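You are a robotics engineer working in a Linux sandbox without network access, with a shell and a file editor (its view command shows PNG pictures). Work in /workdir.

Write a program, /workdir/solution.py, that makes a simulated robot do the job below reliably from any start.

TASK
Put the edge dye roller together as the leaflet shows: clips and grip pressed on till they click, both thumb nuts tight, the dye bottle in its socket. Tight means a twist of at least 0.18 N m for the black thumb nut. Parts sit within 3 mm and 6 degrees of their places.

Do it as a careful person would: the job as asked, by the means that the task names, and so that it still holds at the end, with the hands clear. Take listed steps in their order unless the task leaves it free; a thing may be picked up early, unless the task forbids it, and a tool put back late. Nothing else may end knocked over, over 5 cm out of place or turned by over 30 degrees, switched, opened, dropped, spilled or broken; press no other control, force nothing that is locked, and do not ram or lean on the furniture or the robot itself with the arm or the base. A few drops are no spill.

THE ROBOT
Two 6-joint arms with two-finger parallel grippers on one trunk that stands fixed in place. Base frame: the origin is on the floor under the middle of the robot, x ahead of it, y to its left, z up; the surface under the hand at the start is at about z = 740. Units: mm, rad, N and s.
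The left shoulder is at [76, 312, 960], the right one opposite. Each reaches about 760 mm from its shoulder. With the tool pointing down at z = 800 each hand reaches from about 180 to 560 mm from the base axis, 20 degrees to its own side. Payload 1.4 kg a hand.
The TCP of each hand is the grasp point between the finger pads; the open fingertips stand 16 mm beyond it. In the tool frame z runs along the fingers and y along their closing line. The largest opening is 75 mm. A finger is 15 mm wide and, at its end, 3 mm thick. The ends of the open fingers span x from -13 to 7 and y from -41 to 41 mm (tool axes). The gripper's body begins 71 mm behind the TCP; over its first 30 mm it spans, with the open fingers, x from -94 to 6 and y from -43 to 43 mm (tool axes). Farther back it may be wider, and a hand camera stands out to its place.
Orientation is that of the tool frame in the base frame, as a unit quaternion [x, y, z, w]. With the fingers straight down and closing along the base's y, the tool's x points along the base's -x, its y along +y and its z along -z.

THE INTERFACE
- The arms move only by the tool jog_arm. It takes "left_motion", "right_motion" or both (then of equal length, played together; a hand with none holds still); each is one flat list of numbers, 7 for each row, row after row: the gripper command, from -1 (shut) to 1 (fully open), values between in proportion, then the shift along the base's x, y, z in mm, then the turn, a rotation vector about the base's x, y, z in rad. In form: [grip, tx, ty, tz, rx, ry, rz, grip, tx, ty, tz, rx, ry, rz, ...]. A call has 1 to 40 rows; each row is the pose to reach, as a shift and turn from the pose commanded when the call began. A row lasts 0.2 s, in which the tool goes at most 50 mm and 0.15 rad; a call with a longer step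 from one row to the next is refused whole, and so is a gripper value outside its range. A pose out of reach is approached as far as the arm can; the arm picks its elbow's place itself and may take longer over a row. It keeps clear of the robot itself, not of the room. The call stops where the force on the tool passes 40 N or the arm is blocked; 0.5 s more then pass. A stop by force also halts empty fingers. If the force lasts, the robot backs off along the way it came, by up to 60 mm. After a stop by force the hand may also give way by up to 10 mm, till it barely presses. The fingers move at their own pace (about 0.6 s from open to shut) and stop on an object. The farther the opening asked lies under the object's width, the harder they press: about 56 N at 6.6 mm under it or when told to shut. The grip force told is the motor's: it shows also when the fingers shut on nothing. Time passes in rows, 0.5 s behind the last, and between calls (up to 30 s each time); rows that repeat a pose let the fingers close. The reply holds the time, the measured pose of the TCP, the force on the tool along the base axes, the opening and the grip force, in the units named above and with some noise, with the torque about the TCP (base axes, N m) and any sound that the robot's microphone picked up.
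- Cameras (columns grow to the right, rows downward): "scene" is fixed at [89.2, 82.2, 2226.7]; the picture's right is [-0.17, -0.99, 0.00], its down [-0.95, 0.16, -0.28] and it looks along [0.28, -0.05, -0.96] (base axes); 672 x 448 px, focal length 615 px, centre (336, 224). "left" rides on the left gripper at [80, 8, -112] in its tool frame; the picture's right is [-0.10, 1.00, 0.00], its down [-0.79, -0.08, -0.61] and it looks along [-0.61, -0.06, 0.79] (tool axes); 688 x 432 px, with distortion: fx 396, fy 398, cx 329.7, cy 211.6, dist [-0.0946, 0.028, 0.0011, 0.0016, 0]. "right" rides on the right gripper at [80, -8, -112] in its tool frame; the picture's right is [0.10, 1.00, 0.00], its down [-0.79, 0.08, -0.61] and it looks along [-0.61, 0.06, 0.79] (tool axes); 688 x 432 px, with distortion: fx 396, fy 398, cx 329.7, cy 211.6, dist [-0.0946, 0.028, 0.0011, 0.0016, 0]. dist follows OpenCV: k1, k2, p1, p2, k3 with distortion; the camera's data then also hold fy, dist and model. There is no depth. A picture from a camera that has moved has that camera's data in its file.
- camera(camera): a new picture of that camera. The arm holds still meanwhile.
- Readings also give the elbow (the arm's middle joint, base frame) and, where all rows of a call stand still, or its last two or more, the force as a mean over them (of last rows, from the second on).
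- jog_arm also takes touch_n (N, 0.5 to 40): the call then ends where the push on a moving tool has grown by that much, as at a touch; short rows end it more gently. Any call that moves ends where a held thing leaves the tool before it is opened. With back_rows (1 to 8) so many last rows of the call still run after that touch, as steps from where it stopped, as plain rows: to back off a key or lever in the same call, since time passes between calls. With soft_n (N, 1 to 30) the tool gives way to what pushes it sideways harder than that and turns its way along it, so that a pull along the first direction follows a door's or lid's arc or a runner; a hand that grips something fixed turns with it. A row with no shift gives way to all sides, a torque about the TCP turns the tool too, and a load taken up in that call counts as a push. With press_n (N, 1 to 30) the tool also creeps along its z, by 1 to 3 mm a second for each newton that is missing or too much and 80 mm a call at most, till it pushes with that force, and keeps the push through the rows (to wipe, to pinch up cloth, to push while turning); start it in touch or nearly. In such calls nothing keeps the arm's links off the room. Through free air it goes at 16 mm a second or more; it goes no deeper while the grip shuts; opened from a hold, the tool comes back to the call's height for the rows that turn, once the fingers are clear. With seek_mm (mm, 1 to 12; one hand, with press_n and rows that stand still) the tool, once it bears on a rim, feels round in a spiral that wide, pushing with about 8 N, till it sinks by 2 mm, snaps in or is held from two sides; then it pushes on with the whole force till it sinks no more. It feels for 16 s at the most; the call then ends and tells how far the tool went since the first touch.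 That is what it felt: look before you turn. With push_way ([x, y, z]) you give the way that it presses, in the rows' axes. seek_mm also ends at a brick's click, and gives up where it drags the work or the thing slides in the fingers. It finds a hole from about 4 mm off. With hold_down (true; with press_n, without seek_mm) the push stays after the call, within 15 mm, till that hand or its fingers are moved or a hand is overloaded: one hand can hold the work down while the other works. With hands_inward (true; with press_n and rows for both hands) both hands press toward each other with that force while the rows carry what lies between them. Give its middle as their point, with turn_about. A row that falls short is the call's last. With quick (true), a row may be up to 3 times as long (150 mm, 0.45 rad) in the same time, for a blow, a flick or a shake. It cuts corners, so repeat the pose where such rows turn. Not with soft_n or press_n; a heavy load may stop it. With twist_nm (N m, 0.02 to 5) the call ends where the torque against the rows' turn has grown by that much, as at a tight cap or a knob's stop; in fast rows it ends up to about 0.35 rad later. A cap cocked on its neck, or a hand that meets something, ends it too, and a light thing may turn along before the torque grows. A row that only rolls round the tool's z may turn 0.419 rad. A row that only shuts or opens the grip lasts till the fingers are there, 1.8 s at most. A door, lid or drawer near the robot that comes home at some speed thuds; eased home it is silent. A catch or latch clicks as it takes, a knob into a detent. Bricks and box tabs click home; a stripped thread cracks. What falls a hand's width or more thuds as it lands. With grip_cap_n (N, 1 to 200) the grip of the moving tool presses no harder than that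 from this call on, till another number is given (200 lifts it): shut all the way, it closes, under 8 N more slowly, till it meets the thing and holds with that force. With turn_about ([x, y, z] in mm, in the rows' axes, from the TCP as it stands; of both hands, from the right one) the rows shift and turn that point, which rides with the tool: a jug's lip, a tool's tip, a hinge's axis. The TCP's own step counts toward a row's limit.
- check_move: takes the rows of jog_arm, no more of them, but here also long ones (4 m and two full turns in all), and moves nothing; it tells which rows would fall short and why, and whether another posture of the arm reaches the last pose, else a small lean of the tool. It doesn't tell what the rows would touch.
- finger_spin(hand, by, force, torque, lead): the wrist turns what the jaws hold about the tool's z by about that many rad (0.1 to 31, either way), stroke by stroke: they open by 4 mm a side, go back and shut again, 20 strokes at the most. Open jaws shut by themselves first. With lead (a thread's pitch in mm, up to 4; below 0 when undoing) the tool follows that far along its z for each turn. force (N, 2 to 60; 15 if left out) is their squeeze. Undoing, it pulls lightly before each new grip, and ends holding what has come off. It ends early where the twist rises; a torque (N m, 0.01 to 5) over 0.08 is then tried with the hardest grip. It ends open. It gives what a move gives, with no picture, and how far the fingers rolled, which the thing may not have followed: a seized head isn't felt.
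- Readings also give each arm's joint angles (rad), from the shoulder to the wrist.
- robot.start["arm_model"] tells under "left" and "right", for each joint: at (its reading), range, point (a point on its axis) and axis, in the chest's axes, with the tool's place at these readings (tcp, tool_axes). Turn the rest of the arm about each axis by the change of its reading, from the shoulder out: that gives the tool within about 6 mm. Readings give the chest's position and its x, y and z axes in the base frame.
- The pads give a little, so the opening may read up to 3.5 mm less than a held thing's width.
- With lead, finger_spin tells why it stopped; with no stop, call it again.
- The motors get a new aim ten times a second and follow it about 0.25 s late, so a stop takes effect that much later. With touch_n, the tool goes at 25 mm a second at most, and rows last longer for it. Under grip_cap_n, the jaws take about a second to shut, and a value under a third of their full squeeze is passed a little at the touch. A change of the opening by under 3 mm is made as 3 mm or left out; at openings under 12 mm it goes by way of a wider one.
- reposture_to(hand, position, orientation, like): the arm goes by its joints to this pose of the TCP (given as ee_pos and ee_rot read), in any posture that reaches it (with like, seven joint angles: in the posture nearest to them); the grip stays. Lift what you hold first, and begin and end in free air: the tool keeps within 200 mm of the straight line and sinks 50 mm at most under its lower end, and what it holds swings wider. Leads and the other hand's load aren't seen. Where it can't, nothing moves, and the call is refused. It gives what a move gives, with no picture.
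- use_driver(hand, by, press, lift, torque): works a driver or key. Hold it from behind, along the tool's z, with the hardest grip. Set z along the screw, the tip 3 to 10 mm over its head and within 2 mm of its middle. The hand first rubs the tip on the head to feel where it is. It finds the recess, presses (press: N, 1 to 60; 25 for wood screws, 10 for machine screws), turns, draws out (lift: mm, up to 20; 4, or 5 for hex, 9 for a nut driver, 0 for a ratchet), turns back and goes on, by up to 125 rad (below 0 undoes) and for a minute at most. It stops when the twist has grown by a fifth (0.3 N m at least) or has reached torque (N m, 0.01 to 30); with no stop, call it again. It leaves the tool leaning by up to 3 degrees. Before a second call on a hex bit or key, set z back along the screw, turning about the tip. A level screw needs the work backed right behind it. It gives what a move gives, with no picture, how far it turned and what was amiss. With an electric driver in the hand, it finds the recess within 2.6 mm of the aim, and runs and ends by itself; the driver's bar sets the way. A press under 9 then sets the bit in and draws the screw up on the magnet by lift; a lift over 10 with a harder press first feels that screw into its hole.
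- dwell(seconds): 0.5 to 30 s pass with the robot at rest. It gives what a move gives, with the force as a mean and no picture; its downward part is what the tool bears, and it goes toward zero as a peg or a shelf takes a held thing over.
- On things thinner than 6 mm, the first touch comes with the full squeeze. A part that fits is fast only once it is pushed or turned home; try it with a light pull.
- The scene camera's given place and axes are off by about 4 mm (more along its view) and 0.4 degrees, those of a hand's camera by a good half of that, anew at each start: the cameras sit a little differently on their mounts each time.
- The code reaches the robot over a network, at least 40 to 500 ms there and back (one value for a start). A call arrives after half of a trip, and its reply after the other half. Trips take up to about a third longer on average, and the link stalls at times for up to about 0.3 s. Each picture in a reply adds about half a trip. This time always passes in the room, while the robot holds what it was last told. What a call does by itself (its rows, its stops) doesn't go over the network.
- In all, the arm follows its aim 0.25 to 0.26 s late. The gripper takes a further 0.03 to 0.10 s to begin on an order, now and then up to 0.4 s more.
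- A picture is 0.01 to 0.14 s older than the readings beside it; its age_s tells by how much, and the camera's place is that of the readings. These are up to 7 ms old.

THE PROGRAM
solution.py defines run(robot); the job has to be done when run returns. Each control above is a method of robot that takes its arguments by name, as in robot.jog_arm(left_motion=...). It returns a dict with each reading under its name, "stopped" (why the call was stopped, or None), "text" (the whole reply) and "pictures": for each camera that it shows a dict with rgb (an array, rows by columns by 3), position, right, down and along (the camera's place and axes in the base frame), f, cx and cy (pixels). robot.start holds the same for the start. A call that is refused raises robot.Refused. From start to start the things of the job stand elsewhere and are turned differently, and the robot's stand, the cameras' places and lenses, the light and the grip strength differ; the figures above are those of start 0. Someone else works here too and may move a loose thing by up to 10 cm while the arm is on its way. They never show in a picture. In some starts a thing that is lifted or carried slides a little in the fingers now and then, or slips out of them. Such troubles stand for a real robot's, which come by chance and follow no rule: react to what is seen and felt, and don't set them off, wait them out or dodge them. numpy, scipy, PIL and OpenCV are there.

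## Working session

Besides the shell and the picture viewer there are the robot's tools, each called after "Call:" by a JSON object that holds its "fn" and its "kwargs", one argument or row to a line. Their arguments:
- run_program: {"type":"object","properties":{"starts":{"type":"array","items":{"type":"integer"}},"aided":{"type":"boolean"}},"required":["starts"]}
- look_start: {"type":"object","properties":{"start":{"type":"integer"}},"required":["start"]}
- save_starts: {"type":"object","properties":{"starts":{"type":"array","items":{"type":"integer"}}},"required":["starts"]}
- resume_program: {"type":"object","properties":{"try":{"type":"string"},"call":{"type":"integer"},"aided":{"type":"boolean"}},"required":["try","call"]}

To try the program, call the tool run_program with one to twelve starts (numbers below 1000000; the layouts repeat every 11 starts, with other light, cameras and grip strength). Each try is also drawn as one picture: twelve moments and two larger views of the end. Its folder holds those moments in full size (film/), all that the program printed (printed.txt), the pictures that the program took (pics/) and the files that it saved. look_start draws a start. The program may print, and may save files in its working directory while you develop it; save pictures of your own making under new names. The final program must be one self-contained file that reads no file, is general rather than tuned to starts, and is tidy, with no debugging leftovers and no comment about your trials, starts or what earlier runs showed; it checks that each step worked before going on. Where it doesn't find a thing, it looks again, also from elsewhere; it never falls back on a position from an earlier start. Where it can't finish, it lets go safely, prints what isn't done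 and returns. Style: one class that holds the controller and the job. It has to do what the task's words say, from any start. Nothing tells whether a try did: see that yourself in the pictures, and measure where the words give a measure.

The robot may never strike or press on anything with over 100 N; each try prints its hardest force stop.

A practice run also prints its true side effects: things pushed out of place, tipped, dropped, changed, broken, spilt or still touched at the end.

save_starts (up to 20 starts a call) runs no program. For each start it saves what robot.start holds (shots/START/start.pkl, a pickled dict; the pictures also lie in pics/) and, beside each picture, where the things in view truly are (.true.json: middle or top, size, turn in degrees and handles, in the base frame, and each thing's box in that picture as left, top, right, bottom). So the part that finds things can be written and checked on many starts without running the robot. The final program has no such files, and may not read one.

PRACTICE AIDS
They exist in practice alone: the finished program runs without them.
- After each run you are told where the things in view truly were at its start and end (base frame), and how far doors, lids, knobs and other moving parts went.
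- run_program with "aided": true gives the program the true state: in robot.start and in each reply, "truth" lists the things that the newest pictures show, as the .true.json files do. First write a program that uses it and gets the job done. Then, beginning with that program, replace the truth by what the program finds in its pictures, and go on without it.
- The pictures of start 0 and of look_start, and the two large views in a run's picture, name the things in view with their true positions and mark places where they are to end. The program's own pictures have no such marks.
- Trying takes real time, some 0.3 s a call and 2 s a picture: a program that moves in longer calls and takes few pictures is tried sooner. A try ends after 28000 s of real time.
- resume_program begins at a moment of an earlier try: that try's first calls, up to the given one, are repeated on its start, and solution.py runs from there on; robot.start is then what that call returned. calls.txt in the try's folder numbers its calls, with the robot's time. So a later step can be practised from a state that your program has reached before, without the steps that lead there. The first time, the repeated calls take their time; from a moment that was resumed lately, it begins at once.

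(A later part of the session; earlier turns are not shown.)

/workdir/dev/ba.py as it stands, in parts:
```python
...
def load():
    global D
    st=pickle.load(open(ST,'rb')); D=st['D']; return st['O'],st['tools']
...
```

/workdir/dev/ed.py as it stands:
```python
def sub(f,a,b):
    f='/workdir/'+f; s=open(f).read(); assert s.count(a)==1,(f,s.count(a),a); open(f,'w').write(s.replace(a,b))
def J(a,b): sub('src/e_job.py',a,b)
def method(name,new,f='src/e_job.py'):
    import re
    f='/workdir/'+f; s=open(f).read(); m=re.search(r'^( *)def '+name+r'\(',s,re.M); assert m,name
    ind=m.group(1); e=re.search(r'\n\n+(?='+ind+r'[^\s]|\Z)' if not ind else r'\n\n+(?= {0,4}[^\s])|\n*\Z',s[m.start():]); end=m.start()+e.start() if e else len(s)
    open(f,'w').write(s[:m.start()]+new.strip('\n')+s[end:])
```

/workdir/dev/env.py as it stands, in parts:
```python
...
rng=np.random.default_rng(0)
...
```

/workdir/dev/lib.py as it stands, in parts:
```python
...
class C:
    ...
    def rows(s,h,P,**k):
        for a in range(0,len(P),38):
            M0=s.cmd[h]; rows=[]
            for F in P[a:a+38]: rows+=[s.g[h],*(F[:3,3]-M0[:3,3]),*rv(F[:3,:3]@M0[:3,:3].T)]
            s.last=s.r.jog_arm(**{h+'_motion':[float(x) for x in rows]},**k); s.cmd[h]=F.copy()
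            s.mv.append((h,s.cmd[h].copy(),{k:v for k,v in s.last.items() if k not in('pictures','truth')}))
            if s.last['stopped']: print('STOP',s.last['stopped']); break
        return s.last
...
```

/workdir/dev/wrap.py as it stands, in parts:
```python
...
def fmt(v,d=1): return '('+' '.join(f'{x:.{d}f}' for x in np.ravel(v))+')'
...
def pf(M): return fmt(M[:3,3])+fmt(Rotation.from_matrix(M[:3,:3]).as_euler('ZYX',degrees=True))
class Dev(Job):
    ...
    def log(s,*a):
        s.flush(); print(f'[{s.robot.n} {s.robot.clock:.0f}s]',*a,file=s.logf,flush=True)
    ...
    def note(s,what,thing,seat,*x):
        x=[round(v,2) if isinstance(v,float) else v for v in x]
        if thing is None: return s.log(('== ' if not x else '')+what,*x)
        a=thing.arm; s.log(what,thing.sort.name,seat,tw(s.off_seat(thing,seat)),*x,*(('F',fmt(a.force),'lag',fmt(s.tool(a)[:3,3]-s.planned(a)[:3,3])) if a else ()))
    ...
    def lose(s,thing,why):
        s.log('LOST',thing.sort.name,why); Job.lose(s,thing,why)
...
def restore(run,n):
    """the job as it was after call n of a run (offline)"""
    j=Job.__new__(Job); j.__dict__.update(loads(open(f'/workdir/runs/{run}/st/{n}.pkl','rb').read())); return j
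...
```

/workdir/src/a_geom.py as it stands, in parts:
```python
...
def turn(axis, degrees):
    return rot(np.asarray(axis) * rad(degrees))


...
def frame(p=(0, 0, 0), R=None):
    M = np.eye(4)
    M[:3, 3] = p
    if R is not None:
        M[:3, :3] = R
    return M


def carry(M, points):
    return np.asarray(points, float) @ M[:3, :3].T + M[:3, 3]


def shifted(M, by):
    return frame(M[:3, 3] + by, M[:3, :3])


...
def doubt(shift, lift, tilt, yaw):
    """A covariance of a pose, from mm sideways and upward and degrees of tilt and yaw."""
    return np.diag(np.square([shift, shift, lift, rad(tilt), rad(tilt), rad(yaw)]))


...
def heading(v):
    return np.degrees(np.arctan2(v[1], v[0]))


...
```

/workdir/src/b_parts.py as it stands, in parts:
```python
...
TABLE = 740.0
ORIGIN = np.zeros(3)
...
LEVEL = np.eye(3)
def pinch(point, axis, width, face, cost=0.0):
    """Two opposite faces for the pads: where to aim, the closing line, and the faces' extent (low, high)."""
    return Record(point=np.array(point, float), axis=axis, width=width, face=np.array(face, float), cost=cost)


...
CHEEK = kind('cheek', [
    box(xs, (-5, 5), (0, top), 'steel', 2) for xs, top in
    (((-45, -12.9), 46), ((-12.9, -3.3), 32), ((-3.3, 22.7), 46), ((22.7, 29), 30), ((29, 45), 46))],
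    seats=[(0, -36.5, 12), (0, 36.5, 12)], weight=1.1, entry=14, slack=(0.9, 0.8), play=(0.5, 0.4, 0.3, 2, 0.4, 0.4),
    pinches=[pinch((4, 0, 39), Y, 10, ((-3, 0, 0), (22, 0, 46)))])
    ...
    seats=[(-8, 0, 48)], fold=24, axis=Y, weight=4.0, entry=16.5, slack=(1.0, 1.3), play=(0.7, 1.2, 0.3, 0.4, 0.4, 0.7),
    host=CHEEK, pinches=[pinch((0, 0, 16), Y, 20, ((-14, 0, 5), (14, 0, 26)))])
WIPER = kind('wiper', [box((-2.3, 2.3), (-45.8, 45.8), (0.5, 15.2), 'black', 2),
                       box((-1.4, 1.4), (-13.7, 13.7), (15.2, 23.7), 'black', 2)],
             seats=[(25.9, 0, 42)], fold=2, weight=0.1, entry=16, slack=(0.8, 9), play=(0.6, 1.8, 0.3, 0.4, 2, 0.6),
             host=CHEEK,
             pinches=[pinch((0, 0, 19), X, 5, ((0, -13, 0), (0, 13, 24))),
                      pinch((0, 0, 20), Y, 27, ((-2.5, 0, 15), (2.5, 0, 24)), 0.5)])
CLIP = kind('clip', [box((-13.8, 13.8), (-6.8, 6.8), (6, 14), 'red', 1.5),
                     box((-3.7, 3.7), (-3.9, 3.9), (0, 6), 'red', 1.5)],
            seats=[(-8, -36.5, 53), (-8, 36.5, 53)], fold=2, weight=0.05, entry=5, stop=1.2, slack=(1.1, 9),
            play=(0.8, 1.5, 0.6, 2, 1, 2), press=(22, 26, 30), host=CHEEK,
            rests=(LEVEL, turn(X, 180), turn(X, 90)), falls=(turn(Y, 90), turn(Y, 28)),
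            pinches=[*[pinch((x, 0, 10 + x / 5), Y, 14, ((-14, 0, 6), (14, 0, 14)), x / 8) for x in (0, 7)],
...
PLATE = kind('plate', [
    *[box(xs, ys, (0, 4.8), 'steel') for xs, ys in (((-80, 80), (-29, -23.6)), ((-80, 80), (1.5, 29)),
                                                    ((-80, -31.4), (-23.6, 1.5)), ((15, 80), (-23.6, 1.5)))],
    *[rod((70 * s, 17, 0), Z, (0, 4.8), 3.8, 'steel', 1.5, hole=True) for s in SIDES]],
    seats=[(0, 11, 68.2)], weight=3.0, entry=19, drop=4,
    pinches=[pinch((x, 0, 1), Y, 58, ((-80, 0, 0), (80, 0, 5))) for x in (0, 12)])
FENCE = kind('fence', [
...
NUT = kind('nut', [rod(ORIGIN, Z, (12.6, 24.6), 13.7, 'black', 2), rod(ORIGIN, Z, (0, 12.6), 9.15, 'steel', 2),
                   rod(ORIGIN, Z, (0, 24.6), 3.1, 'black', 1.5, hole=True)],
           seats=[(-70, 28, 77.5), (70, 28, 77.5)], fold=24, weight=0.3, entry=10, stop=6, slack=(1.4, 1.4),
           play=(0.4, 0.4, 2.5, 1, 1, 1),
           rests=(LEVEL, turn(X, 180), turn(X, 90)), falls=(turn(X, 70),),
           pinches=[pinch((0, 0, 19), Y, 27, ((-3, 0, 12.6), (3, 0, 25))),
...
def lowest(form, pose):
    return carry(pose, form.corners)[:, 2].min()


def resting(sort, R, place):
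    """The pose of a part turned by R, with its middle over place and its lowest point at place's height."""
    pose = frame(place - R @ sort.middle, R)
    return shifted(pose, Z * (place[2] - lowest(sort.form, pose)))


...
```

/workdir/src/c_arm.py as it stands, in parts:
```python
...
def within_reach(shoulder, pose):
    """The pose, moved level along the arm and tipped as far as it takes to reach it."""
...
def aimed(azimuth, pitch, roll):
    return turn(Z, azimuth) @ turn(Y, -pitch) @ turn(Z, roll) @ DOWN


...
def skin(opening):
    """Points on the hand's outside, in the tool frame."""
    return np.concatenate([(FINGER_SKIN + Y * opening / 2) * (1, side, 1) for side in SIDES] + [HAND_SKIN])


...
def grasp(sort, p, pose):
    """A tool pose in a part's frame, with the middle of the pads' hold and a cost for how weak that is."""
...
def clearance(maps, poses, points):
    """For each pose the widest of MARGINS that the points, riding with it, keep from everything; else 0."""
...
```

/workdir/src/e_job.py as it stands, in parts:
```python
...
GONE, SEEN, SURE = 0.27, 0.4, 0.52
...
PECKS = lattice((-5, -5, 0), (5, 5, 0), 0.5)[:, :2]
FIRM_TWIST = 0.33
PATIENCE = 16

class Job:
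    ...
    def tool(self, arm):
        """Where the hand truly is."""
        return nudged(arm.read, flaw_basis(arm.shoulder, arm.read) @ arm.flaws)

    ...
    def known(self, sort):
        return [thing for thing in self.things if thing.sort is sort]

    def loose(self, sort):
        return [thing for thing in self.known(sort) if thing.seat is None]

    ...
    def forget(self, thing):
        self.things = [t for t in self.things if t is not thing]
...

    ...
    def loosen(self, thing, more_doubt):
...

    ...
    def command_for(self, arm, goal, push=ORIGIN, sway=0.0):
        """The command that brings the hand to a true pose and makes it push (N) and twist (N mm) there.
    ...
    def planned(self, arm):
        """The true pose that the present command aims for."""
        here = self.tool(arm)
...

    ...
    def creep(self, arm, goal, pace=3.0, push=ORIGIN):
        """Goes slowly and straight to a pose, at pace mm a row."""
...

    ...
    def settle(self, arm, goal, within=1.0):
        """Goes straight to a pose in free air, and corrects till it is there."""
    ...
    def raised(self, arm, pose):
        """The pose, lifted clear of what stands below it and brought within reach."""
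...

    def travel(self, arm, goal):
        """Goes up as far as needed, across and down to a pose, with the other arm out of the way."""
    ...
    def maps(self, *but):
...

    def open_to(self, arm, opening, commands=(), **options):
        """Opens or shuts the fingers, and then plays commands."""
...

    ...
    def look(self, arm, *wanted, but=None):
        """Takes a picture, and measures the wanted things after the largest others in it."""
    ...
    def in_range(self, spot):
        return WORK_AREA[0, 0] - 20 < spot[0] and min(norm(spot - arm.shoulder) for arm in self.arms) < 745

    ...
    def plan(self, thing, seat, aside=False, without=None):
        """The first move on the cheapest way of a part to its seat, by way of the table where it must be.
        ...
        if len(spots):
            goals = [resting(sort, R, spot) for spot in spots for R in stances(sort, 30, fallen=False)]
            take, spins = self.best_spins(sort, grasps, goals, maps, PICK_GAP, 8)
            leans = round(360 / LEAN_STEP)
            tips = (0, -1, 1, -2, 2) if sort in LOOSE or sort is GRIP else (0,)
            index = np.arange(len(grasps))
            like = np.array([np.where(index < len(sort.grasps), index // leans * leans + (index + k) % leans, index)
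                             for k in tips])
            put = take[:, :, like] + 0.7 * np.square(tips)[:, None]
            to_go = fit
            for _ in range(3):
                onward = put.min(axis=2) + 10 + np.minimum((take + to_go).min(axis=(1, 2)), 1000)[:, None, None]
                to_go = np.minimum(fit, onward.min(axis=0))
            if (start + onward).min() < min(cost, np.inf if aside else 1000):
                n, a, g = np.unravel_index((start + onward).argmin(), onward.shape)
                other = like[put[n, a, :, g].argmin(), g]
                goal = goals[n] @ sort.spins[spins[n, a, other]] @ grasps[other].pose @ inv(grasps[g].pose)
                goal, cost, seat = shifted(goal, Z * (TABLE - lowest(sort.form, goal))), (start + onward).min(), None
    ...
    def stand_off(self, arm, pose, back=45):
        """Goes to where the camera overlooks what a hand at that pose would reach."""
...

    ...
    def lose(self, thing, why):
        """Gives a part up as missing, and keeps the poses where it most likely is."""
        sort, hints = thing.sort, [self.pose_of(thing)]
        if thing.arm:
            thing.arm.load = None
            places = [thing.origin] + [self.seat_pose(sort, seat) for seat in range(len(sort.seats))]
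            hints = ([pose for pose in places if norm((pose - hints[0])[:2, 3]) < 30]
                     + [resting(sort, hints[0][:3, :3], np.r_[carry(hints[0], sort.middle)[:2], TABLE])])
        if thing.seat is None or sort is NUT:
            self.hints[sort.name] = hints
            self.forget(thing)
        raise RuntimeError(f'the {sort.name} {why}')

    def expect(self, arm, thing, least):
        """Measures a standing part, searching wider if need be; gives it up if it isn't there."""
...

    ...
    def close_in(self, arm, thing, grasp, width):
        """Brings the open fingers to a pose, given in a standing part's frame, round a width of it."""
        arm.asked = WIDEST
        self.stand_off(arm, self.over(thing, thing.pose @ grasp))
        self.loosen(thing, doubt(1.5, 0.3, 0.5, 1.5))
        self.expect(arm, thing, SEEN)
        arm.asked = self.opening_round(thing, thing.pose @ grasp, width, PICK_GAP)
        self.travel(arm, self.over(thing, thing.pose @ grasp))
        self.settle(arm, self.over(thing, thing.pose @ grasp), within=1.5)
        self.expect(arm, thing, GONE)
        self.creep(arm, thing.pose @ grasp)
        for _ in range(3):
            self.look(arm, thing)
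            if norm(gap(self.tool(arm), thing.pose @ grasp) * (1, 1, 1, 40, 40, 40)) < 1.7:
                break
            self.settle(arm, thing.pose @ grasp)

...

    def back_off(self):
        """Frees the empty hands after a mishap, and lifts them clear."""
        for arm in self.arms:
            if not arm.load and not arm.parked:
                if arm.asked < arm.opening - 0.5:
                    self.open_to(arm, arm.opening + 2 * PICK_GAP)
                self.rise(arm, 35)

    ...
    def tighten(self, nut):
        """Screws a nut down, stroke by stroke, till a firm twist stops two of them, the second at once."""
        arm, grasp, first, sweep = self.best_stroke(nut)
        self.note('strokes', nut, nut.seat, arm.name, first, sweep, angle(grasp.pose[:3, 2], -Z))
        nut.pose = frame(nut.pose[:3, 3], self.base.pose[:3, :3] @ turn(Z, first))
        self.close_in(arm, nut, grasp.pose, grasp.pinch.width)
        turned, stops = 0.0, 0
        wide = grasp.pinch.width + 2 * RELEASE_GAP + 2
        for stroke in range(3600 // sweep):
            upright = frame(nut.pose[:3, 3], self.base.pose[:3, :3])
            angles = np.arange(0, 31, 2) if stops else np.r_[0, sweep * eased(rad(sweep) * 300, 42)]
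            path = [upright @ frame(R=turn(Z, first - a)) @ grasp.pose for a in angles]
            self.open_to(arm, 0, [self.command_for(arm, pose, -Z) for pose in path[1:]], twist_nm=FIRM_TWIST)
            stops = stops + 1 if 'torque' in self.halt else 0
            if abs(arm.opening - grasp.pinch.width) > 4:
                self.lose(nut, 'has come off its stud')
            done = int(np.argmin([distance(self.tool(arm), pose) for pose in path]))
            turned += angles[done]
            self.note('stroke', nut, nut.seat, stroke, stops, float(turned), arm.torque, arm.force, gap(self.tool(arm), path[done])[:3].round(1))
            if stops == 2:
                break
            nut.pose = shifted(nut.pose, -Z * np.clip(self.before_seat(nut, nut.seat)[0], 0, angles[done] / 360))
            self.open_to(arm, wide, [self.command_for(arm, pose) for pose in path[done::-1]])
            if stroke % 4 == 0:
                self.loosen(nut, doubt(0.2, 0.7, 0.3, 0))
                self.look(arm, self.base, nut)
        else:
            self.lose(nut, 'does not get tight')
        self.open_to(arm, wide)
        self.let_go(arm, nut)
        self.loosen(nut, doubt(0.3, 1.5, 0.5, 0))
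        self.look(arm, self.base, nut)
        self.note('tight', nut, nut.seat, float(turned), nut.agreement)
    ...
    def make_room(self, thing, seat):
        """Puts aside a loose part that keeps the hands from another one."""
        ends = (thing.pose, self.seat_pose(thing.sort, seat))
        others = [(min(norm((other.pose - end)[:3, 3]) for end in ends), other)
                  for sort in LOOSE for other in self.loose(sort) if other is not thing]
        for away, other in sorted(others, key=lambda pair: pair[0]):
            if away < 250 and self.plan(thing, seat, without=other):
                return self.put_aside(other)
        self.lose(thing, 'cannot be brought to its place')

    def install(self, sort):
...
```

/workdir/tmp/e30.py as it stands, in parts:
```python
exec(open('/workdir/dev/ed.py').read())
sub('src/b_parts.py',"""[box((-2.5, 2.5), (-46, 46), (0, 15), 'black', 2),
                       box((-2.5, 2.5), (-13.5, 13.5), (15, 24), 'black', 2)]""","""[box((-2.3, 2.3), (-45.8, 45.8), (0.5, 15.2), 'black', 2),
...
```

```bash
cd /workdir; sed -n '/^\[520 /,/^\[625 /p' runs/015_start117/log.txt | cut -c1-175 | head -70; grep -h MISHAP runs/015_start*/log.txt | sed 's/^.*MISHAP//' | sort | uniq -c; grep -h '!!' runs/015_start*/log.txt | sed 's/^.*!!//; s/[0-9.]\+/N/g' | cut -c1-150 | sort | uniq -c | sort -rn | head -20
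```

```text
[520 1170s] released nut 1 (-0.7 1.0 6.6)(-0.4 -0.6 0.0) 0.61 0.61 [-0.2  0.6  0.3]
       nut:0.61(-0.1 0.6 -0.3)0.6
[520 1170s] == tighten the nut
[520 1170s] strokes nut 1 (0.0 0.3 6.1)(-0.3 -0.6 0.0) left 195 75 45.0
       pic522 l plate:0.69(0.1 -0.3 0.1)0.1 fence:0.47(0.5 -0.5 0.0)0.4 base:- nut:0.61(-1.4 -0.7 0.2)0.7
       pic526 l fence:0.68(0.6 1.5 -0.0)0.4 plate:0.71(-0.0 0.1 0.0)0.1 base:- nut:0.61(-0.8 -0.1 -0.0)0.5
       pic528 l fence:0.65(0.7 0.9 0.1)0.1 plate:0.75(-0.3 0.0 -0.0)0.2 base:- nut:0.63(-0.4 -0.0 0.0)0.2
[529 1187s] stroke nut 1 (-1.8 -0.3 6.3)(0.2 0.0 -0.0) 0 True 75.0 [-0.06 -0.11  0.07] [-9.1  1.6  0.7] [ 1.3  3.3 -0.2]
       pic531 l fence:0.69(1.0 -0.3 -0.2)0.1 plate:0.76(-1.2 0.0 -0.0)0.2 wiper:- base:- nut:0.64(-0.4 -0.0 -0.0)0.1
[532 1196s] stroke nut 1 (-2.0 -0.4 6.0)(0.2 0.1 -0.0) 1 True 150.0 [-0.08  0.02  0.09] [-7.   1.4 -0.7] [0.2 1.7 3.9]
[534 1205s] stroke nut 1 (-2.0 -0.4 5.8)(0.2 0.1 -0.0) 2 True 222.5 [-0.11  0.36  0.08] [-0.8 -0.1 -0.1] [0.3 2.1 3.9]
[536 1213s] stroke nut 1 (-2.0 -0.4 5.6)(0.2 0.1 -0.0) 3 True 297.5 [-0.2  -0.11  0.1 ] [-8.8  1.8 -0.7] [0.8 1.2 3.2]
[538 1221s] stroke nut 1 (-2.0 -0.4 5.4)(0.2 0.1 -0.0) 4 True 372.5 [-0.31  0.05  0.08] [-3.8  1.7  0. ] [1.4 0.2 3.3]
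       pic540 l fence:0.67(0.3 -0.1 -0.0)0.1 plate:0.74(-0.4 -0.1 0.1)0.1 wiper:- base:- nut:0.61(-0.2 -0.1 0.2)0.1
[541 1230s] stroke nut 1 (-2.2 -0.6 5.3)(0.2 0.2 -0.0) 5 True 445.0 [-0.16  0.08  0.04] [ 3.4 -0.8  0.3] [2.9 1.5 4.3]
[543 1238s] stroke nut 1 (-2.2 -0.6 5.1)(0.2 0.2 -0.0) 6 True 520.0 [-0.16  0.1   0.1 ] [-0.3 -0.7  0.3] [1.6 1.  4.4]
[545 1246s] stroke nut 1 (-2.2 -0.6 4.9)(0.2 0.2 -0.0) 7 True 595.0 [-0.11 -0.23  0.09] [-8.3  2.2  0.7] [1.2 2.2 3.7]
[547 1255s] stroke nut 1 (-2.2 -0.6 4.7)(0.2 0.2 -0.0) 8 True 670.0 [-0.15  0.05  0.06] [-3.6  1.   0.3] [ 1.8 -0.1  4. ]
       pic549 l fence:0.67(0.3 0.0 -0.2)0.1 plate:0.74(-0.5 -0.1 0.1)0.0 wiper:- base:- nut:0.64(-0.3 0.0 0.1)0.1
[550 1263s] stroke nut 1 (-2.4 -0.6 4.5)(0.2 0.3 -0.0) 9 True 742.5 [-0.13  0.07  0.09] [-5.7  1.6  0. ] [2.2 1.2 3.6]
[552 1271s] stroke nut 1 (-2.4 -0.6 4.3)(0.2 0.3 -0.0) 10 True 815.0 [-0.11  0.26  0.03] [-2.7  0.5  0.4] [1.2 1.4 1.3]
[554 1279s] stroke nut 1 (-2.4 -0.6 4.1)(0.2 0.3 -0.0) 11 True 890.0 [-0.19  0.1   0.1 ] [-4.1  2.1  0.5] [1.2 0.8 3.8]
[556 1288s] stroke nut 1 (-2.4 -0.6 3.9)(0.2 0.3 -0.0) 12 True 965.0 [-0.2  -0.02  0.08] [-9.9  2.5  0.5] [0.6 1.9 4. ]
       pic558 l fence:0.67(0.1 -0.0 -0.4)0.2 plate:0.75(-0.1 -0.1 0.0)0.0 wiper:- base:- nut:0.58(-0.2 -0.1 0.1)0.1
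[559 1296s] stroke nut 1 (-2.5 -0.7 3.7)(0.1 0.3 -0.0) 13 True 1040.0 [-0.12 -0.06  0.02] [-4.2  2.3  0.3] [0.9 1.3 3.7]
[561 1305s] stroke nut 1 (-2.5 -0.7 3.5)(0.1 0.3 -0.0) 14 True 1115.0 [-0.14  0.22  0.  ] [ 5.  -0.3  1.6] [0.8 1.4 4.8]
[563 1313s] stroke nut 1 (-2.5 -0.7 3.3)(0.1 0.3 -0.0) 15 True 1190.0 [-0.1   0.01  0.07] [-2.5  1.   0.4] [1.  1.4 4.1]
[565 1322s] stroke nut 1 (-2.5 -0.7 3.1)(0.1 0.3 -0.0) 16 True 1262.5 [-0.1   0.26  0.09] [-3.4  1.2 -0.7] [1.5 2.1 3.9]
       pic567 l fence:0.69(0.0 -0.2 -0.2)0.1 plate:0.75(-0.2 -0.0 0.1)0.0 wiper:- base:- nut:0.63(-0.1 0.1 0.1)0.1
[568 1330s] stroke nut 1 (-2.6 -0.7 3.0)(0.1 0.4 -0.0) 17 True 1337.5 [-0.17  0.05  0.03] [-5.2  1.3  0.4] [1.5 0.8 3.2]
[570 1338s] stroke nut 1 (-2.6 -0.7 2.8)(0.1 0.4 -0.0) 18 True 1412.5 [-0.26  0.03  0.08] [-5.4  1.9 -0.2] [1.1 0.9 4.2]
[572 1347s] stroke nut 1 (-2.6 -0.7 2.6)(0.1 0.4 -0.0) 19 True 1487.5 [-0.08  0.04  0.02] [ 6.  -0.1  1.3] [1.1 1.  4.4]
[574 1356s] stroke nut 1 (-2.6 -0.7 2.4)(0.1 0.4 -0.0) 20 True 1562.5 [-0.17 -0.2   0.09] [-10.2   2.5   0.4] [2.  1.8 4.4]
       pic576 l plate:0.77(0.3 -0.0 -0.2)0.1 fence:0.69(-0.0 0.1 -0.0)0.0 wiper:- base:- nut:0.62(-0.2 -0.1 0.0)0.1
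[577 1365s] stroke nut 1 (-2.7 -0.8 2.2)(0.1 0.5 -0.0) 21 True 1637.5 [-0.12 -0.01  0.03] [-4.7  1.1  0.1] [0.3 2.8 3. ]
[579 1374s] stroke nut 1 (-2.7 -0.8 2.0)(0.1 0.5 -0.0) 22 True 1712.5 [-0.2  -0.14  0.01] [-8.6  2.8  0.7] [0.6 1.5 4. ]
[581 1381s] stroke nut 1 (-2.7 -0.8 1.8)(0.1 0.5 -0.0) 23 True 1787.5 [-0.14  0.11  0.1 ] [-4.6  1.1 -0.1] [0.5 2.7 3.1]
[583 1389s] stroke nut 1 (-2.7 -0.8 1.5)(0.1 0.5 -0.0) 24 True 1862.5 [ 0.   -0.05  0.08] [-6.6  0.9  0.5] [2.1 2.3 4.6]
       pic585 l plate:0.74(0.1 -0.1 -0.1)0.1 fence:0.67(0.1 0.0 -0.1)0.1 wiper:- base:- nut:0.63(-0.1 0.1 0.1)0.1
[586 1398s] stroke nut 1 (-2.7 -0.7 1.4)(0.1 0.5 -0.0) 25 True 1937.5 [-0.22 -0.22  0.09] [-8.8  2.6  0.5] [1.3 1.2 3.8]
[588 1406s] LOST nut has come off its stud
[588 1406s] MISHAP the nut has come off its stud
[589 1410s] == find the nut
       pic591 l fence:0.56(-0.1 -0.9 -0.3)0.2 base:0.63(0.0 0.1 0.1)0.1 plate:0.81(0.7 0.0 -0.0)0.0
[591 1412s] recognise nut (651 78 831) 50 0.72 (690.7 81.3 753.7)(-16.8 -0.0 90.0) 
       nut:0.72(-0.8 -0.5 0.0)1.9
       pic593 l base:0.59(0.6 1.3 0.1)0.1 fence:0.59(-0.1 0.0 0.2)0.1 plate:0.60(0.1 0.1 0.0)0.1 nut:0.09(0.0 0.0 0.0)0.0
[593 1416s] recognise nut (687 70 754) 35 0.44 (646.6 52.8 760.0)(107.9 -0.0 70.0) 
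       pic595 l base:0.58(-0.6 -0.8 -0.4)0.1 fence:0.68(-0.1 0.3 0.2)0.1 parts b:0.61(-0.0 0.0 0.2)0.1
[595 1423s] recognise nut (651 78 831) 130 0.66 (653.8 78.8 817.9)(-164.8 0.4 -0.0) 
       nut:0.67(3.1 0.6 -0.5)0.9
       pic597 l base:0.65(-0.0 -0.7 0.1)0.1 fence:0.66(-0.1 -0.0 0.2)0.0 plate:0.77(0.2 0.0 0.0)0.1 nut:0.67(-0.0 -0.1 -0.1)0.7
[597 1429s] FOUND nut (653.9 78.6 817.9)(-164.9 -0.1 0.6)
[597 1429s] == fit the nut
       pic599 l fence:0.79(0.2 1.5 -0.5)0.1 plate:0.76(0.3 0.0 -0.0)0.1 cheek:- base:0.67(-0.4 -0.2 0.1)0.2 nut:0.59(0.1 0.0 -0.2)0.1
[599 1435s] released nut 1 (0.3 -0.2 0.7)(-0.5 -0.4 0.0) 0.59 0.58 [ 0.1 -0.1  0.1]
       nut:0.58(0.1 -0.1 0.1)0.4
[599 1435s] == tighten the nut
[599 1435s] strokes nut 1 (0.1 -0.1 0.8)(0.0 -0.4 -0.0) left 195 75 45.0
       pic601 l plate:0.70(0.0 -0.2 0.0)0.1 fence:0.60(0.3 0.0 0.1)0.3 base:- nut:0.61(-0.1 0.0 -0.4)0.9
       pic604 l fence:0.70(0.8 1.5 -0.0)0.3 plate:0.74(0.1 0.1 0.1)0.1 base:- nut:0.56(-1.0 -0.1 0.3)0.4
       pic606 l plate:0.77(0.1 0.3 0.1)0.1 fence:0.67(0.3 0.0 -0.0)0.2 wiper:0.59(-0.2 -1.3 -0.2)0.2 nut:0.62(-0.7 -0.2 0.2)0.2
       pic609 l plate:0.76(0.2 0.4 -0.0)0.0 fence:0.65(0.3 -0.0 -0.1)0.1 wiper:0.58(-0.1 0.2 -0.0)0.1 nut:0.63(-0.4 -0.2 0.1)0.2
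[610 1454s] stroke nut 1 (-1.5 -0.2 1.0)(0.6 -0.1 -0.0) 0 True 75.0 [-0.11 -0.27  0.05] [-8.3  1.3 -0.9] [1.5 1.5 0. ]
       pic612 l plate:0.78(-0.2 -0.1 -0.2)0.1 fence:0.68(0.2 -0.0 -0.0)0.0 wiper:- base:- nut:0.60(-0.6 -0.2 0.1)0.2
[613 1463s] stroke nut 1 (-1.8 -0.3 0.8)(0.5 0.0 -0.0) 1 True 147.5 [-0.21  0.31  0.04] [-4.   1.1 -0.6] [1.  0.8 2.3]
[615 1471s] stroke nut 1 (-1.8 -0.3 0.6)(0.5 0.0 -0.0) 2 True 220.0 [-0.19  0.29  0.05] [-2.5  0.6  0. ] [1.  0.6 2.7]
[617 1479s]    !! stopped in row 12 (left hand): the torque grew by the amount asked; the commanded pose is now the measured one
[617 1479s] stroke nut 1 (-1.8 -0.3 0.4)(0.5 0.0 -0.0) 3 False 287.5 [ 0.07  0.02 -0.12] [4.3 0.1 1.5] [1.  1.7 2.4]
[618 1481s] twist 750 [-0.07  0.2   0.19] 26.1
      1  no wiper can be found
      7  the clip cannot be brought to its place
      2  the clip is not where it was
     11  the nut does not get tight
      3  the nut has come off its stud
      1  the plate has slipped out
      1  the trough does not seem to sit
      1  the trough has slipped out
      1  the trough is not where it was
      7  the wiper cannot be brought to its place
      2  the wiper does not seem to sit
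      9  the wiper is not in the middle
      1  the wiper lies badly in the fingers
    177  stopped in row N (left hand): the torque grew by the amount asked; the commanded pose is now the measured one
    106  stopped in row N (right hand): the torque grew by the amount asked; the commanded pose is now the measured one
     25  heard: snap
      5  left hand out of reach, approached as far as the arm can: row N (row N: the arm can't take that pose from this posture; short by N mm and N rad)
      4  stopped in row N (right hand): the held thing left the tool; the commanded pose is now the measured one
      3  right hand out of reach, approached as far as the arm can: row N (row N: the arm can't take that pose from this posture; short by N mm and N rad)
      1  stopped in row N (left hand): the force on the tool passed its limit at N N (the readings are from after the stop); the commanded pose is now the mea
      1  left hand out of reach, approached as far as the arm can: row N (row N: the arm is stretched; short by N mm and N rad)
```

```bash
cd /workdir; cat > tmp/t22.py <<'EOF'
exec(open('/workdir/dev/wrap.py').read())
for run,a,b in (('015_start117',530,589),('015_start112',540,598),('015_start118',610,640),('015_start112',455,478)):
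    print(run); out=[]
    f=open(f'/workdir/runs/{run}/mv.pkl','rb')
    for i in range(2000):
        try: n,name,k,r=pickle.load(f)
        except EOFError: break
        if a<n<b:
            j=restore(run,n); h=[x for x in k if 'motion' in x][0][:-7]; arm=j.arms[h=='right']
            out.append(f"{'F' if 'twist_nm' in k else 'b'}{fmt(gap(j.tool(arm),j.planned(arm))[:3])}{arm.opening:.0f}")
    print(' '.join(out))
EOF
timeout 200 python3 tmp/t22.py
```

```text
015_start117
F(3.9 0.3 11.4)26 b(0.3 0.3 4.1)37 F(3.4 0.2 11.3)26 b(0.1 0.0 3.0)37 F(4.3 -0.5 10.6)27 b(1.2 0.9 3.4)37 F(4.9 -1.5 10.7)26 b(2.0 -0.2 4.9)37 F(6.1 -0.2 11.6)27 b(1.3 -0.4 4.8)37 F(5.0 -0.7 11.9)26 b(1.2 0.4 4.5)37 F(4.6 0.5 11.1)26 b(1.3 0.9 4.3)37 F(5.2 -1.8 11.5)27 b(0.9 0.8 3.8)36 F(5.5 -0.7 11.1)26 b(0.3 0.6 3.4)37 F(4.4 -0.6 8.8)27 b(0.6 0.8 4.0)37 F(4.7 -0.9 11.3)26 b(-0.2 1.3 4.5)37 F(4.0 0.2 11.4)26 b(0.1 0.7 3.5)37 F(4.6 -0.2 11.2)26 b(0.9 1.0 5.1)37 F(4.3 -0.2 12.3)26 b(-0.1 0.2 4.3)37 F(4.5 -0.3 11.5)26 b(0.9 0.6 4.1)37 F(4.6 0.2 11.3)26 b(0.6 0.7 3.8)37 F(5.1 -0.6 10.8)27 b(0.2 1.2 4.7)37 F(4.6 -0.8 11.6)26 b(-0.3 0.7 4.2)37 F(4.6 -0.7 11.8)27 b(1.2 0.7 5.0)37 F(5.5 0.1 11.8)26 b(0.1 0.5 4.1)37 F(3.7 1.2 10.5)26 b(0.4 0.4 4.1)37 F(4.2 -0.2 11.4)26 b(0.6 0.7 3.5)37 F(4.1 1.0 10.5)26 b(0.7 0.3 4.5)37 F(5.7 0.6 12.0)26 b(0.6 0.3 4.3)37 F(4.6 -0.4 11.3)26 b(-1.2 0.1 4.5)37 F(6.8 -4.2 18.0)0
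015_start112
F(4.3 -1.9 9.9)26 b(0.6 1.0 3.0)37 F(6.2 1.1 9.9)27 b(1.3 0.7 3.2)36 F(5.1 -1.5 10.1)26 b(-0.5 1.4 3.1)37 F(3.9 -0.2 9.7)26 b(1.2 1.3 3.2)37 F(5.0 -1.7 10.1)27 b(0.8 0.5 3.9)37 F(5.5 -1.3 10.8)26 b(0.3 1.0 3.1)37 F(5.0 -0.6 10.2)27 b(0.9 1.2 3.4)37 F(5.9 0.3 11.2)26 b(0.6 0.4 3.8)37 F(5.5 0.6 10.4)27 b(1.2 0.8 3.8)36 F(5.1 -0.7 10.3)26 b(1.1 1.3 3.5)37 F(4.3 -0.2 10.5)26 b(1.0 0.8 4.8)37 F(6.0 1.1 11.4)27 b(0.6 1.8 3.5)37 F(5.0 -1.3 10.7)26 b(1.2 0.4 3.5)37 F(5.8 -0.7 11.0)27 b(0.8 0.7 3.1)37 F(5.1 -0.0 10.2)26 b(1.2 1.1 4.0)37 F(5.5 -0.3 10.8)27 b(0.9 1.2 3.2)37 F(5.3 -0.7 10.5)26 b(0.7 1.3 4.1)37 F(5.3 -0.1 10.6)27 b(1.1 1.1 4.0)37 F(5.7 0.9 11.8)26 b(0.6 0.9 3.9)37 F(4.7 0.5 11.0)26 b(0.8 0.8 4.3)37 F(5.4 -0.1 11.0)27 b(1.6 1.1 3.2)37 F(5.4 -0.6 11.4)26 b(0.3 1.0 3.3)37 F(5.0 -0.1 10.3)27 b(1.6 1.3 3.8)37 F(5.6 -1.0 10.3)26 b(1.3 1.5 4.1)37 F(5.5 -1.0 11.4)27 b(0.4 1.1 3.5)36
015_start118
b(-0.4 1.1 1.1)36 F(5.2 3.0 8.5)27 b(-0.5 -0.1 1.8)36 F(5.6 4.0 12.0)26 b(-0.6 1.6 1.6)37 F(8.2 5.0 13.9)27 b(0.4 1.0 1.8)37 F(6.2 5.4 11.0)26 b(-0.4 1.2 2.2)37 F(5.0 2.9 9.1)27 b(1.0 0.8 1.7)37 F(6.5 3.2 10.9)26 b(-0.3 1.2 2.1)37 F(6.5 3.6 11.0)27 b(-0.3 1.0 1.7)37 F(3.8 3.6 8.9)26 b(-0.2 0.5 3.7)37 F(4.4 2.9 10.5)27 b(-0.0 0.5 2.6)36 F(5.1 2.6 9.7)26 b(0.2 1.8 2.5)37 F(5.9 4.1 11.2)26 b(-0.4 0.6 1.6)37 F(4.6 4.1 7.8)27 b(-1.0 2.2 2.0)36 F(4.4 3.1 8.9)26
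015_start112
b(-0.4 -1.5 -2.9)37 F(2.6 1.6 0.7)27 b(-1.8 -1.8 -2.6)37 F(3.1 2.1 1.2)26 b(0.2 -1.9 -3.1)36 F(2.6 1.6 0.2)27 b(0.2 -2.9 -2.9)37 F(2.4 1.6 0.5)27 b(-0.1 -2.7 -2.9)36 F(3.5 1.9 0.9)27 b(-0.2 -2.1 -2.3)36 F(3.5 2.8 0.6)27 b(-0.2 -1.1 -3.4)37 F(2.5 1.6 0.3)26 b(0.6 -1.7 -2.3)37 F(2.5 1.0 0.5)27 b(-0.7 -2.1 -2.6)37 F(2.7 1.8 -0.3)26 b(0.0 -2.4 -2.9)37
```

```bash
cd /workdir; cat > tmp/e31.py <<'EOF'
exec(open('/workdir/dev/ed.py').read())
J("""        turned, stops = 0.0, 0
""","""        turned, stops, lag = 0.0, 0, ORIGIN
""")
J("""                self.lose(nut, 'has come off its stud')
""","""                raise RuntimeError('the fingers have come off the nut')
""")
J("""            self.open_to(arm, wide, [self.command_for(arm, pose) for pose in path[done::-1]])
""","""            self.open_to(arm, wide, [self.command_for(arm, shifted(pose, -lag)) for pose in path[done::-1]])
            lag = np.clip(lag + 0.6 * gap(self.tool(arm), path[0])[:3], -5, 5)
""")
J("self.loosen(nut, doubt(0.2, 0.7, 0.3, 0))","self.loosen(nut, doubt(0, 0.7, 0, 0))")
J("""        self.loosen(thing, doubt(1.5, 0.3, 0.5, 1.5))
""","""        self.loosen(thing, doubt(1.5, 0.3, 0.5, 1.5) * (thing.seat is None))
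""")
J("for arm in self.arms) < 745","for arm in self.arms) < 755")
J("""        if thing.seat is None or sort is NUT:
            self.hints[sort.name] = hints
            self.forget(thing)
        raise""","""        self.hints[sort.name] = hints
        self.forget(thing)
        raise""")
J("""        self.lose(thing, 'cannot be brought to its place')
""","""        self.rake(thing)
""")
J("""    def back_off(self):
""",'''    def best_hook(self, thing, arm):
        """Where the shut fingers can get behind a part, and the pull from there; None if there is no such place."""
        middle, points, others = carry(thing.pose, thing.sort.middle), skin(0), self.maps(thing)
        azimuth, floor = heading(middle - arm.shoulder), lowest(thing.sort.form, thing.pose)
        hooks = []
        for veer in (0, -30, 30, -60, 60):
            way = turn(Z, azimuth + veer) @ -X
            passage = np.array([shifted(thing.pose, way * RAKE * s + 4 * Z) for s in (0.4, 0.7, 1)])
            if not clearance(others, passage, thing.sort.form.rows[:, 0]).all():
                continue
            for pitch, roll, behind in product(range(10, 66, 5), range(-90, 91, 45), range(6, 70, 3)):
                R = aimed(azimuth, pitch, roll)
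                tip = middle - way * behind - R @ (-2, 0, FINGERTIP)
                pose = frame(np.r_[tip[:2], floor + 4.2 - (FINGER_SKIN * (1, 0, 1) @ R[2]).min() + 2 * abs(R[2, 1])], R)
                hooks.append((pose, way * RAKE, abs(veer) / 30 + behind / 10 + self.rng.uniform(0, self.setbacks / 2)))
        if not hooks:
            return None
        poses, pulls, costs = (np.array(each) for each in zip(*hooks))
        stations = [poses + np.pad(pulls[..., None] * s, ((0, 0), (0, 1), (3, 0))) for s in (0, 0.5, 1)]
        free = np.min([clearance(maps, each, points) for maps, each in zip((self.maps(), others, others), stations)], 0)
        room = np.min([self.room(arm, each) for each in stations], axis=0)
        costs = np.where((free > 1) & (room > 0.03), costs + 4 / np.maximum(free, 1) + 0.1 / np.abs(room), np.inf)
        return (poses[costs.argmin()], pulls[costs.argmin()]) if np.isfinite(costs.min()) else None

    def rake(self, thing):
        """Draws a part that no hand can take a little nearer, and leaves it to be found anew."""
        arm = min(self.arms, key=lambda each: norm(thing.pose[:3, 3] - each.shoulder))
        hook = self.best_hook(thing, arm)
        if hook is None:
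            self.lose(thing, 'cannot be brought to its place')
        pose, pull = inv(thing.pose) @ hook[0], hook[1]
        self.note('rake', thing, 0, arm.name, hook[0][:3, 2].round(2), hook[0][:3, 1].round(2), pull.round())
        arm.asked = WIDEST
        self.stand_off(arm, shifted(thing.pose @ pose, 25 * Z), 60)
        self.expect(arm, thing, SEEN)
        self.open_to(arm, 0)
        self.travel(arm, self.raised(arm, thing.pose @ pose))
        self.look(arm, thing)
        self.settle(arm, self.raised(arm, thing.pose @ pose))
        self.creep(arm, thing.pose @ pose)
        self.settle(arm, thing.pose @ pose, within=2)
        self.creep(arm, shifted(thing.pose @ pose, pull), pace=4)
        self.creep(arm, within_reach(arm.shoulder, shifted(thing.pose @ pose, 0.9 * pull + 40 * Z)), pace=5)
        self.hints[thing.sort.name] = [shifted(thing.pose, 0.9 * pull)]
        self.forget(thing)

    def back_off(self):
''')
J("FIRM_TWIST = 0.33\n","RAKE = 70.0\nFIRM_TWIST = 0.33\n")
J('''        """Puts aside a loose part that keeps the hands from another one."""''','''        """Puts aside a loose part that keeps the hands from another one, or else draws that one nearer."""''')
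J("""            put = take[:, :, like] + 0.7 * np.square(tips)[:, None]
""","""            tall = np.maximum([carry(goal, sort.middle)[2] - TABLE - sort.radius / 2 for goal in goals], 0) / 3
            put = take[:, :, like] + 0.7 * np.square(tips)[:, None] + np.reshape(tall * (sort is CHEEK), (-1, 1, 1, 1))
""") if 0 else None
sub('src/b_parts.py',"""             host=CHEEK,
             pinches=[pinch((0, 0, 19), X, 5, ((0, -13, 0), (0, 13, 24))),
""","""             host=CHEEK, rests=(LEVEL, turn(Y, 90)),
             pinches=[pinch((0, 0, 19), X, 5, ((0, -13, 0), (0, 13, 24))),
                      pinch((0, 0, 12), Z, 24, ((-2.5, -13, 12), (2.5, 13, 12)), 1),
""")
sub('src/b_parts.py',"""    pinches=[pinch((x, 0, 1), Y, 58, ((-80, 0, 0), (80, 0, 5))) for x in (0, 12)])""","""    pinches=[pinch((x, 0, z), Y, 58, ((-80, 0, 0), (80, 0, 5)), cost)
             for x, z, cost in ((0, 1, 0), (12, 1, 0), (6, 2.5, 3))])""")
EOF
python3 tmp/e31.py; cat > tmp/t23.py <<'EOF'
exec(open('/workdir/dev/wrap.py').read())
def load(run,n):
    j=restore(run,n); j.note=lambda *a:None
    for t in j.things: t.tight=False
    return j
def tell(j,t,seat=0,steps=4):
    for i in range(steps):
        t0=time.time(); m=j.plan(t,seat)
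        if m is None:
            arm=min(j.arms,key=lambda e:norm(t.pose[:3,3]-e.shoulder)); h=j.best_hook(t,arm)
            print('   no plan; hook',h and (pf(h[0]),fmt(h[0][:3,2],2),fmt(h[0][:3,1],2),fmt(h[1],0)),f'{time.time()-t0:.1f}s')
            if h is None: return
            t.pose=shifted(t.pose,h[1]*0.9); continue
        T=t.pose@m.spin@m.grasp.pose; G=m.goal@m.grasp.pose
        print(f'   {m.arm.name} seat {m.seat} cost {m.cost:.1f} w {m.grasp.pinch.width} z',fmt(T[:3,2],2),'->',fmt(G[:3,2],2),pf(m.goal),f'{time.time()-t0:.1f}s')
        if m.seat is not None: return
        t.pose=m.goal
if __name__=='__main__':
    import re
    L=open('/workdir/runs/015_start113/log.txt').read(); n=int(re.search(r'\[(\d+) \d+s\] LOST clip cannot',L).group(1))-1
    for p in ((716,112),(735,-150),(745,-200),(765,300),(700,30)):
        j=load('015_start113',n); t=j.loose(CLIP)[0]; seat=1-[c.seat for c in j.known(CLIP) if c.seat is not None][0]
        t.pose=shifted(t.pose,np.r_[p-carry(t.pose,CLIP.middle)[:2],0]); print('clip',pf(t.pose),round(min(norm((t.pose[:3,3]-a.shoulder)[:2]) for a in j.arms))); tell(j,t,seat)
    for yaw,p in ((0,(520,420,748.3)),(90,(560,420,748.3)),(180,(540,420,748.3)),(40,(400,-20,740))):
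        j=load('015_start116',186); t=j.loose(WIPER)[0]; t.pose=resting(WIPER,turn(Z,yaw)@turn(Y,90),np.array(p,float)); t.pose=shifted(t.pose,Z*0.2); print('wiper',pf(t.pose)); tell(j,t)
    j=load('015_start117',345); t=j.known(PLATE)[0]; t.seat=None; t.arm=None; j.arms[0].load=j.arms[1].load=None; t.pose=resting(PLATE,turn(Z,30),np.array((380,-60,740.))); print('plate'); tell(j,t)
EOF
timeout 500 python3 tmp/t23.py
```

```text
clip (716.0 112.0 739.8)(64.4 0.0 -0.0) 682
   no plan; hook ('(732.5 105.2 755.8)(-106.0 0.0 -130.0)', '(0.74 -0.21 -0.64)', '(-0.62 0.18 -0.77)', '(-67 19 0)') 4.5s
   left seat None cost 20.3 w 28 z (0.55 -0.26 -0.79) -> (0.53 -0.30 -0.79) (380.0 133.7 740.0)(60.0 0.0 0.0) 2.1s
   left seat 1 cost 5.6 w 14 z (0.35 0.61 -0.71) -> (0.70 -0.00 -0.71) (524.6 -14.1 793.1)(179.7 -0.3 -0.0) 0.1s
clip (735.0 -150.0 739.8)(64.4 0.0 -0.0) 691
   no plan; hook ('(734.6 -167.5 759.1)(-110.2 32.8 -139.9)', '(0.75 0.17 -0.64)', '(-0.60 0.59 -0.54)', '(-47 52 0)') 4.2s
   right seat None cost 29.7 w 14 z (0.34 0.72 -0.61) -> (0.00 0.71 -0.71) (380.0 132.2 740.5)(-90.0 -7.5 0.0) 2.2s
   right seat 1 cost 5.3 w 14 z (0.00 0.61 -0.79) -> (0.70 -0.00 -0.71) (524.6 -14.1 793.1)(-0.3 0.3 0.0) 0.1s
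clip (745.0 -200.0 739.8)(64.4 0.0 -0.0) 692
   no plan; hook ('(743.3 -217.4 759.1)(-114.4 32.8 -139.9)', '(0.76 0.11 -0.64)', '(-0.55 0.63 -0.54)', '(-43 55 0)') 3.7s
   right seat None cost 29.4 w 14 z (0.31 0.64 -0.71) -> (0.00 0.71 -0.71) (380.0 133.7 740.0)(-90.0 0.0 0.0) 2.6s
   left seat 1 cost 4.6 w 14 z (-0.00 -0.71 -0.71) -> (0.70 -0.00 -0.71) (524.6 -14.1 793.1)(179.7 -0.3 -0.0) 0.1s
clip (765.0 300.0 739.8)(64.4 0.0 -0.0) 705
   no plan; hook None 3.6s
clip (700.0 30.0 739.8)(64.4 0.0 -0.0) 695
   no plan; hook ('(693.9 -14.7 755.8)(-112.9 0.0 -130.0)', '(0.71 -0.30 -0.64)', '(-0.59 0.25 -0.77)', '(-9 69 0)') 4.3s
   left seat None cost 20.4 w 28 z (0.64 -0.31 -0.71) -> (0.61 -0.35 -0.71) (380.0 133.7 740.0)(-120.0 0.0 0.0) 2.1s
   left seat 1 cost 5.6 w 14 z (0.35 0.61 -0.71) -> (0.70 -0.00 -0.71) (524.6 -14.1 793.1)(179.7 -0.3 -0.0) 0.1s
wiper (507.9 420.0 750.8)(0.0 90.0 0.0)<sys>:0: UserWarning: Gimbal lock detected. Setting third angle to zero since it is not possible to uniquely determine all angles.
Traceback (most recent call last):
  File "/workdir/tmp/t23.py", line 25, in <module>
    j=load('015_start116',186); t=j.loose(WIPER)[0]; t.pose=resting(WIPER,turn(Z,yaw)@turn(Y,90),np.array(p,float)); t.pose=shifted(t.pose,Z*0.2); print('wiper',pf(t.pose)); tell(j,t)
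                                                                                                                                                                              ~~~~^^^^^
  File "/workdir/tmp/t23.py", line 8, in tell
    t0=time.time(); m=j.plan(t,seat)
                      ~~~~~~^^^^^^^^
  File "/workdir/src/e_job.py", line 543, in plan
    grasps = grasps_of(sort)
  File "/workdir/src/c_arm.py", line 190, in grasps_of
    sort.grasps.append(grasp(sort, p, frame(p.point - R @ (0.5, 0, FINGERTIP - depth), R)))
                       ~~~~~^^^^^^^^^^^^^^^^^^^^^^^^^^^^^^^^^^^^^^^^^^^^^^^^^^^^^^^^^^^^^^
  File "/workdir/src/c_arm.py", line 174, in grasp
    held = face[on_pad(carry(inv(pose), face))]
                             ~~~^^^^^^
numpy.linalg.LinAlgError: Singular matrix
```

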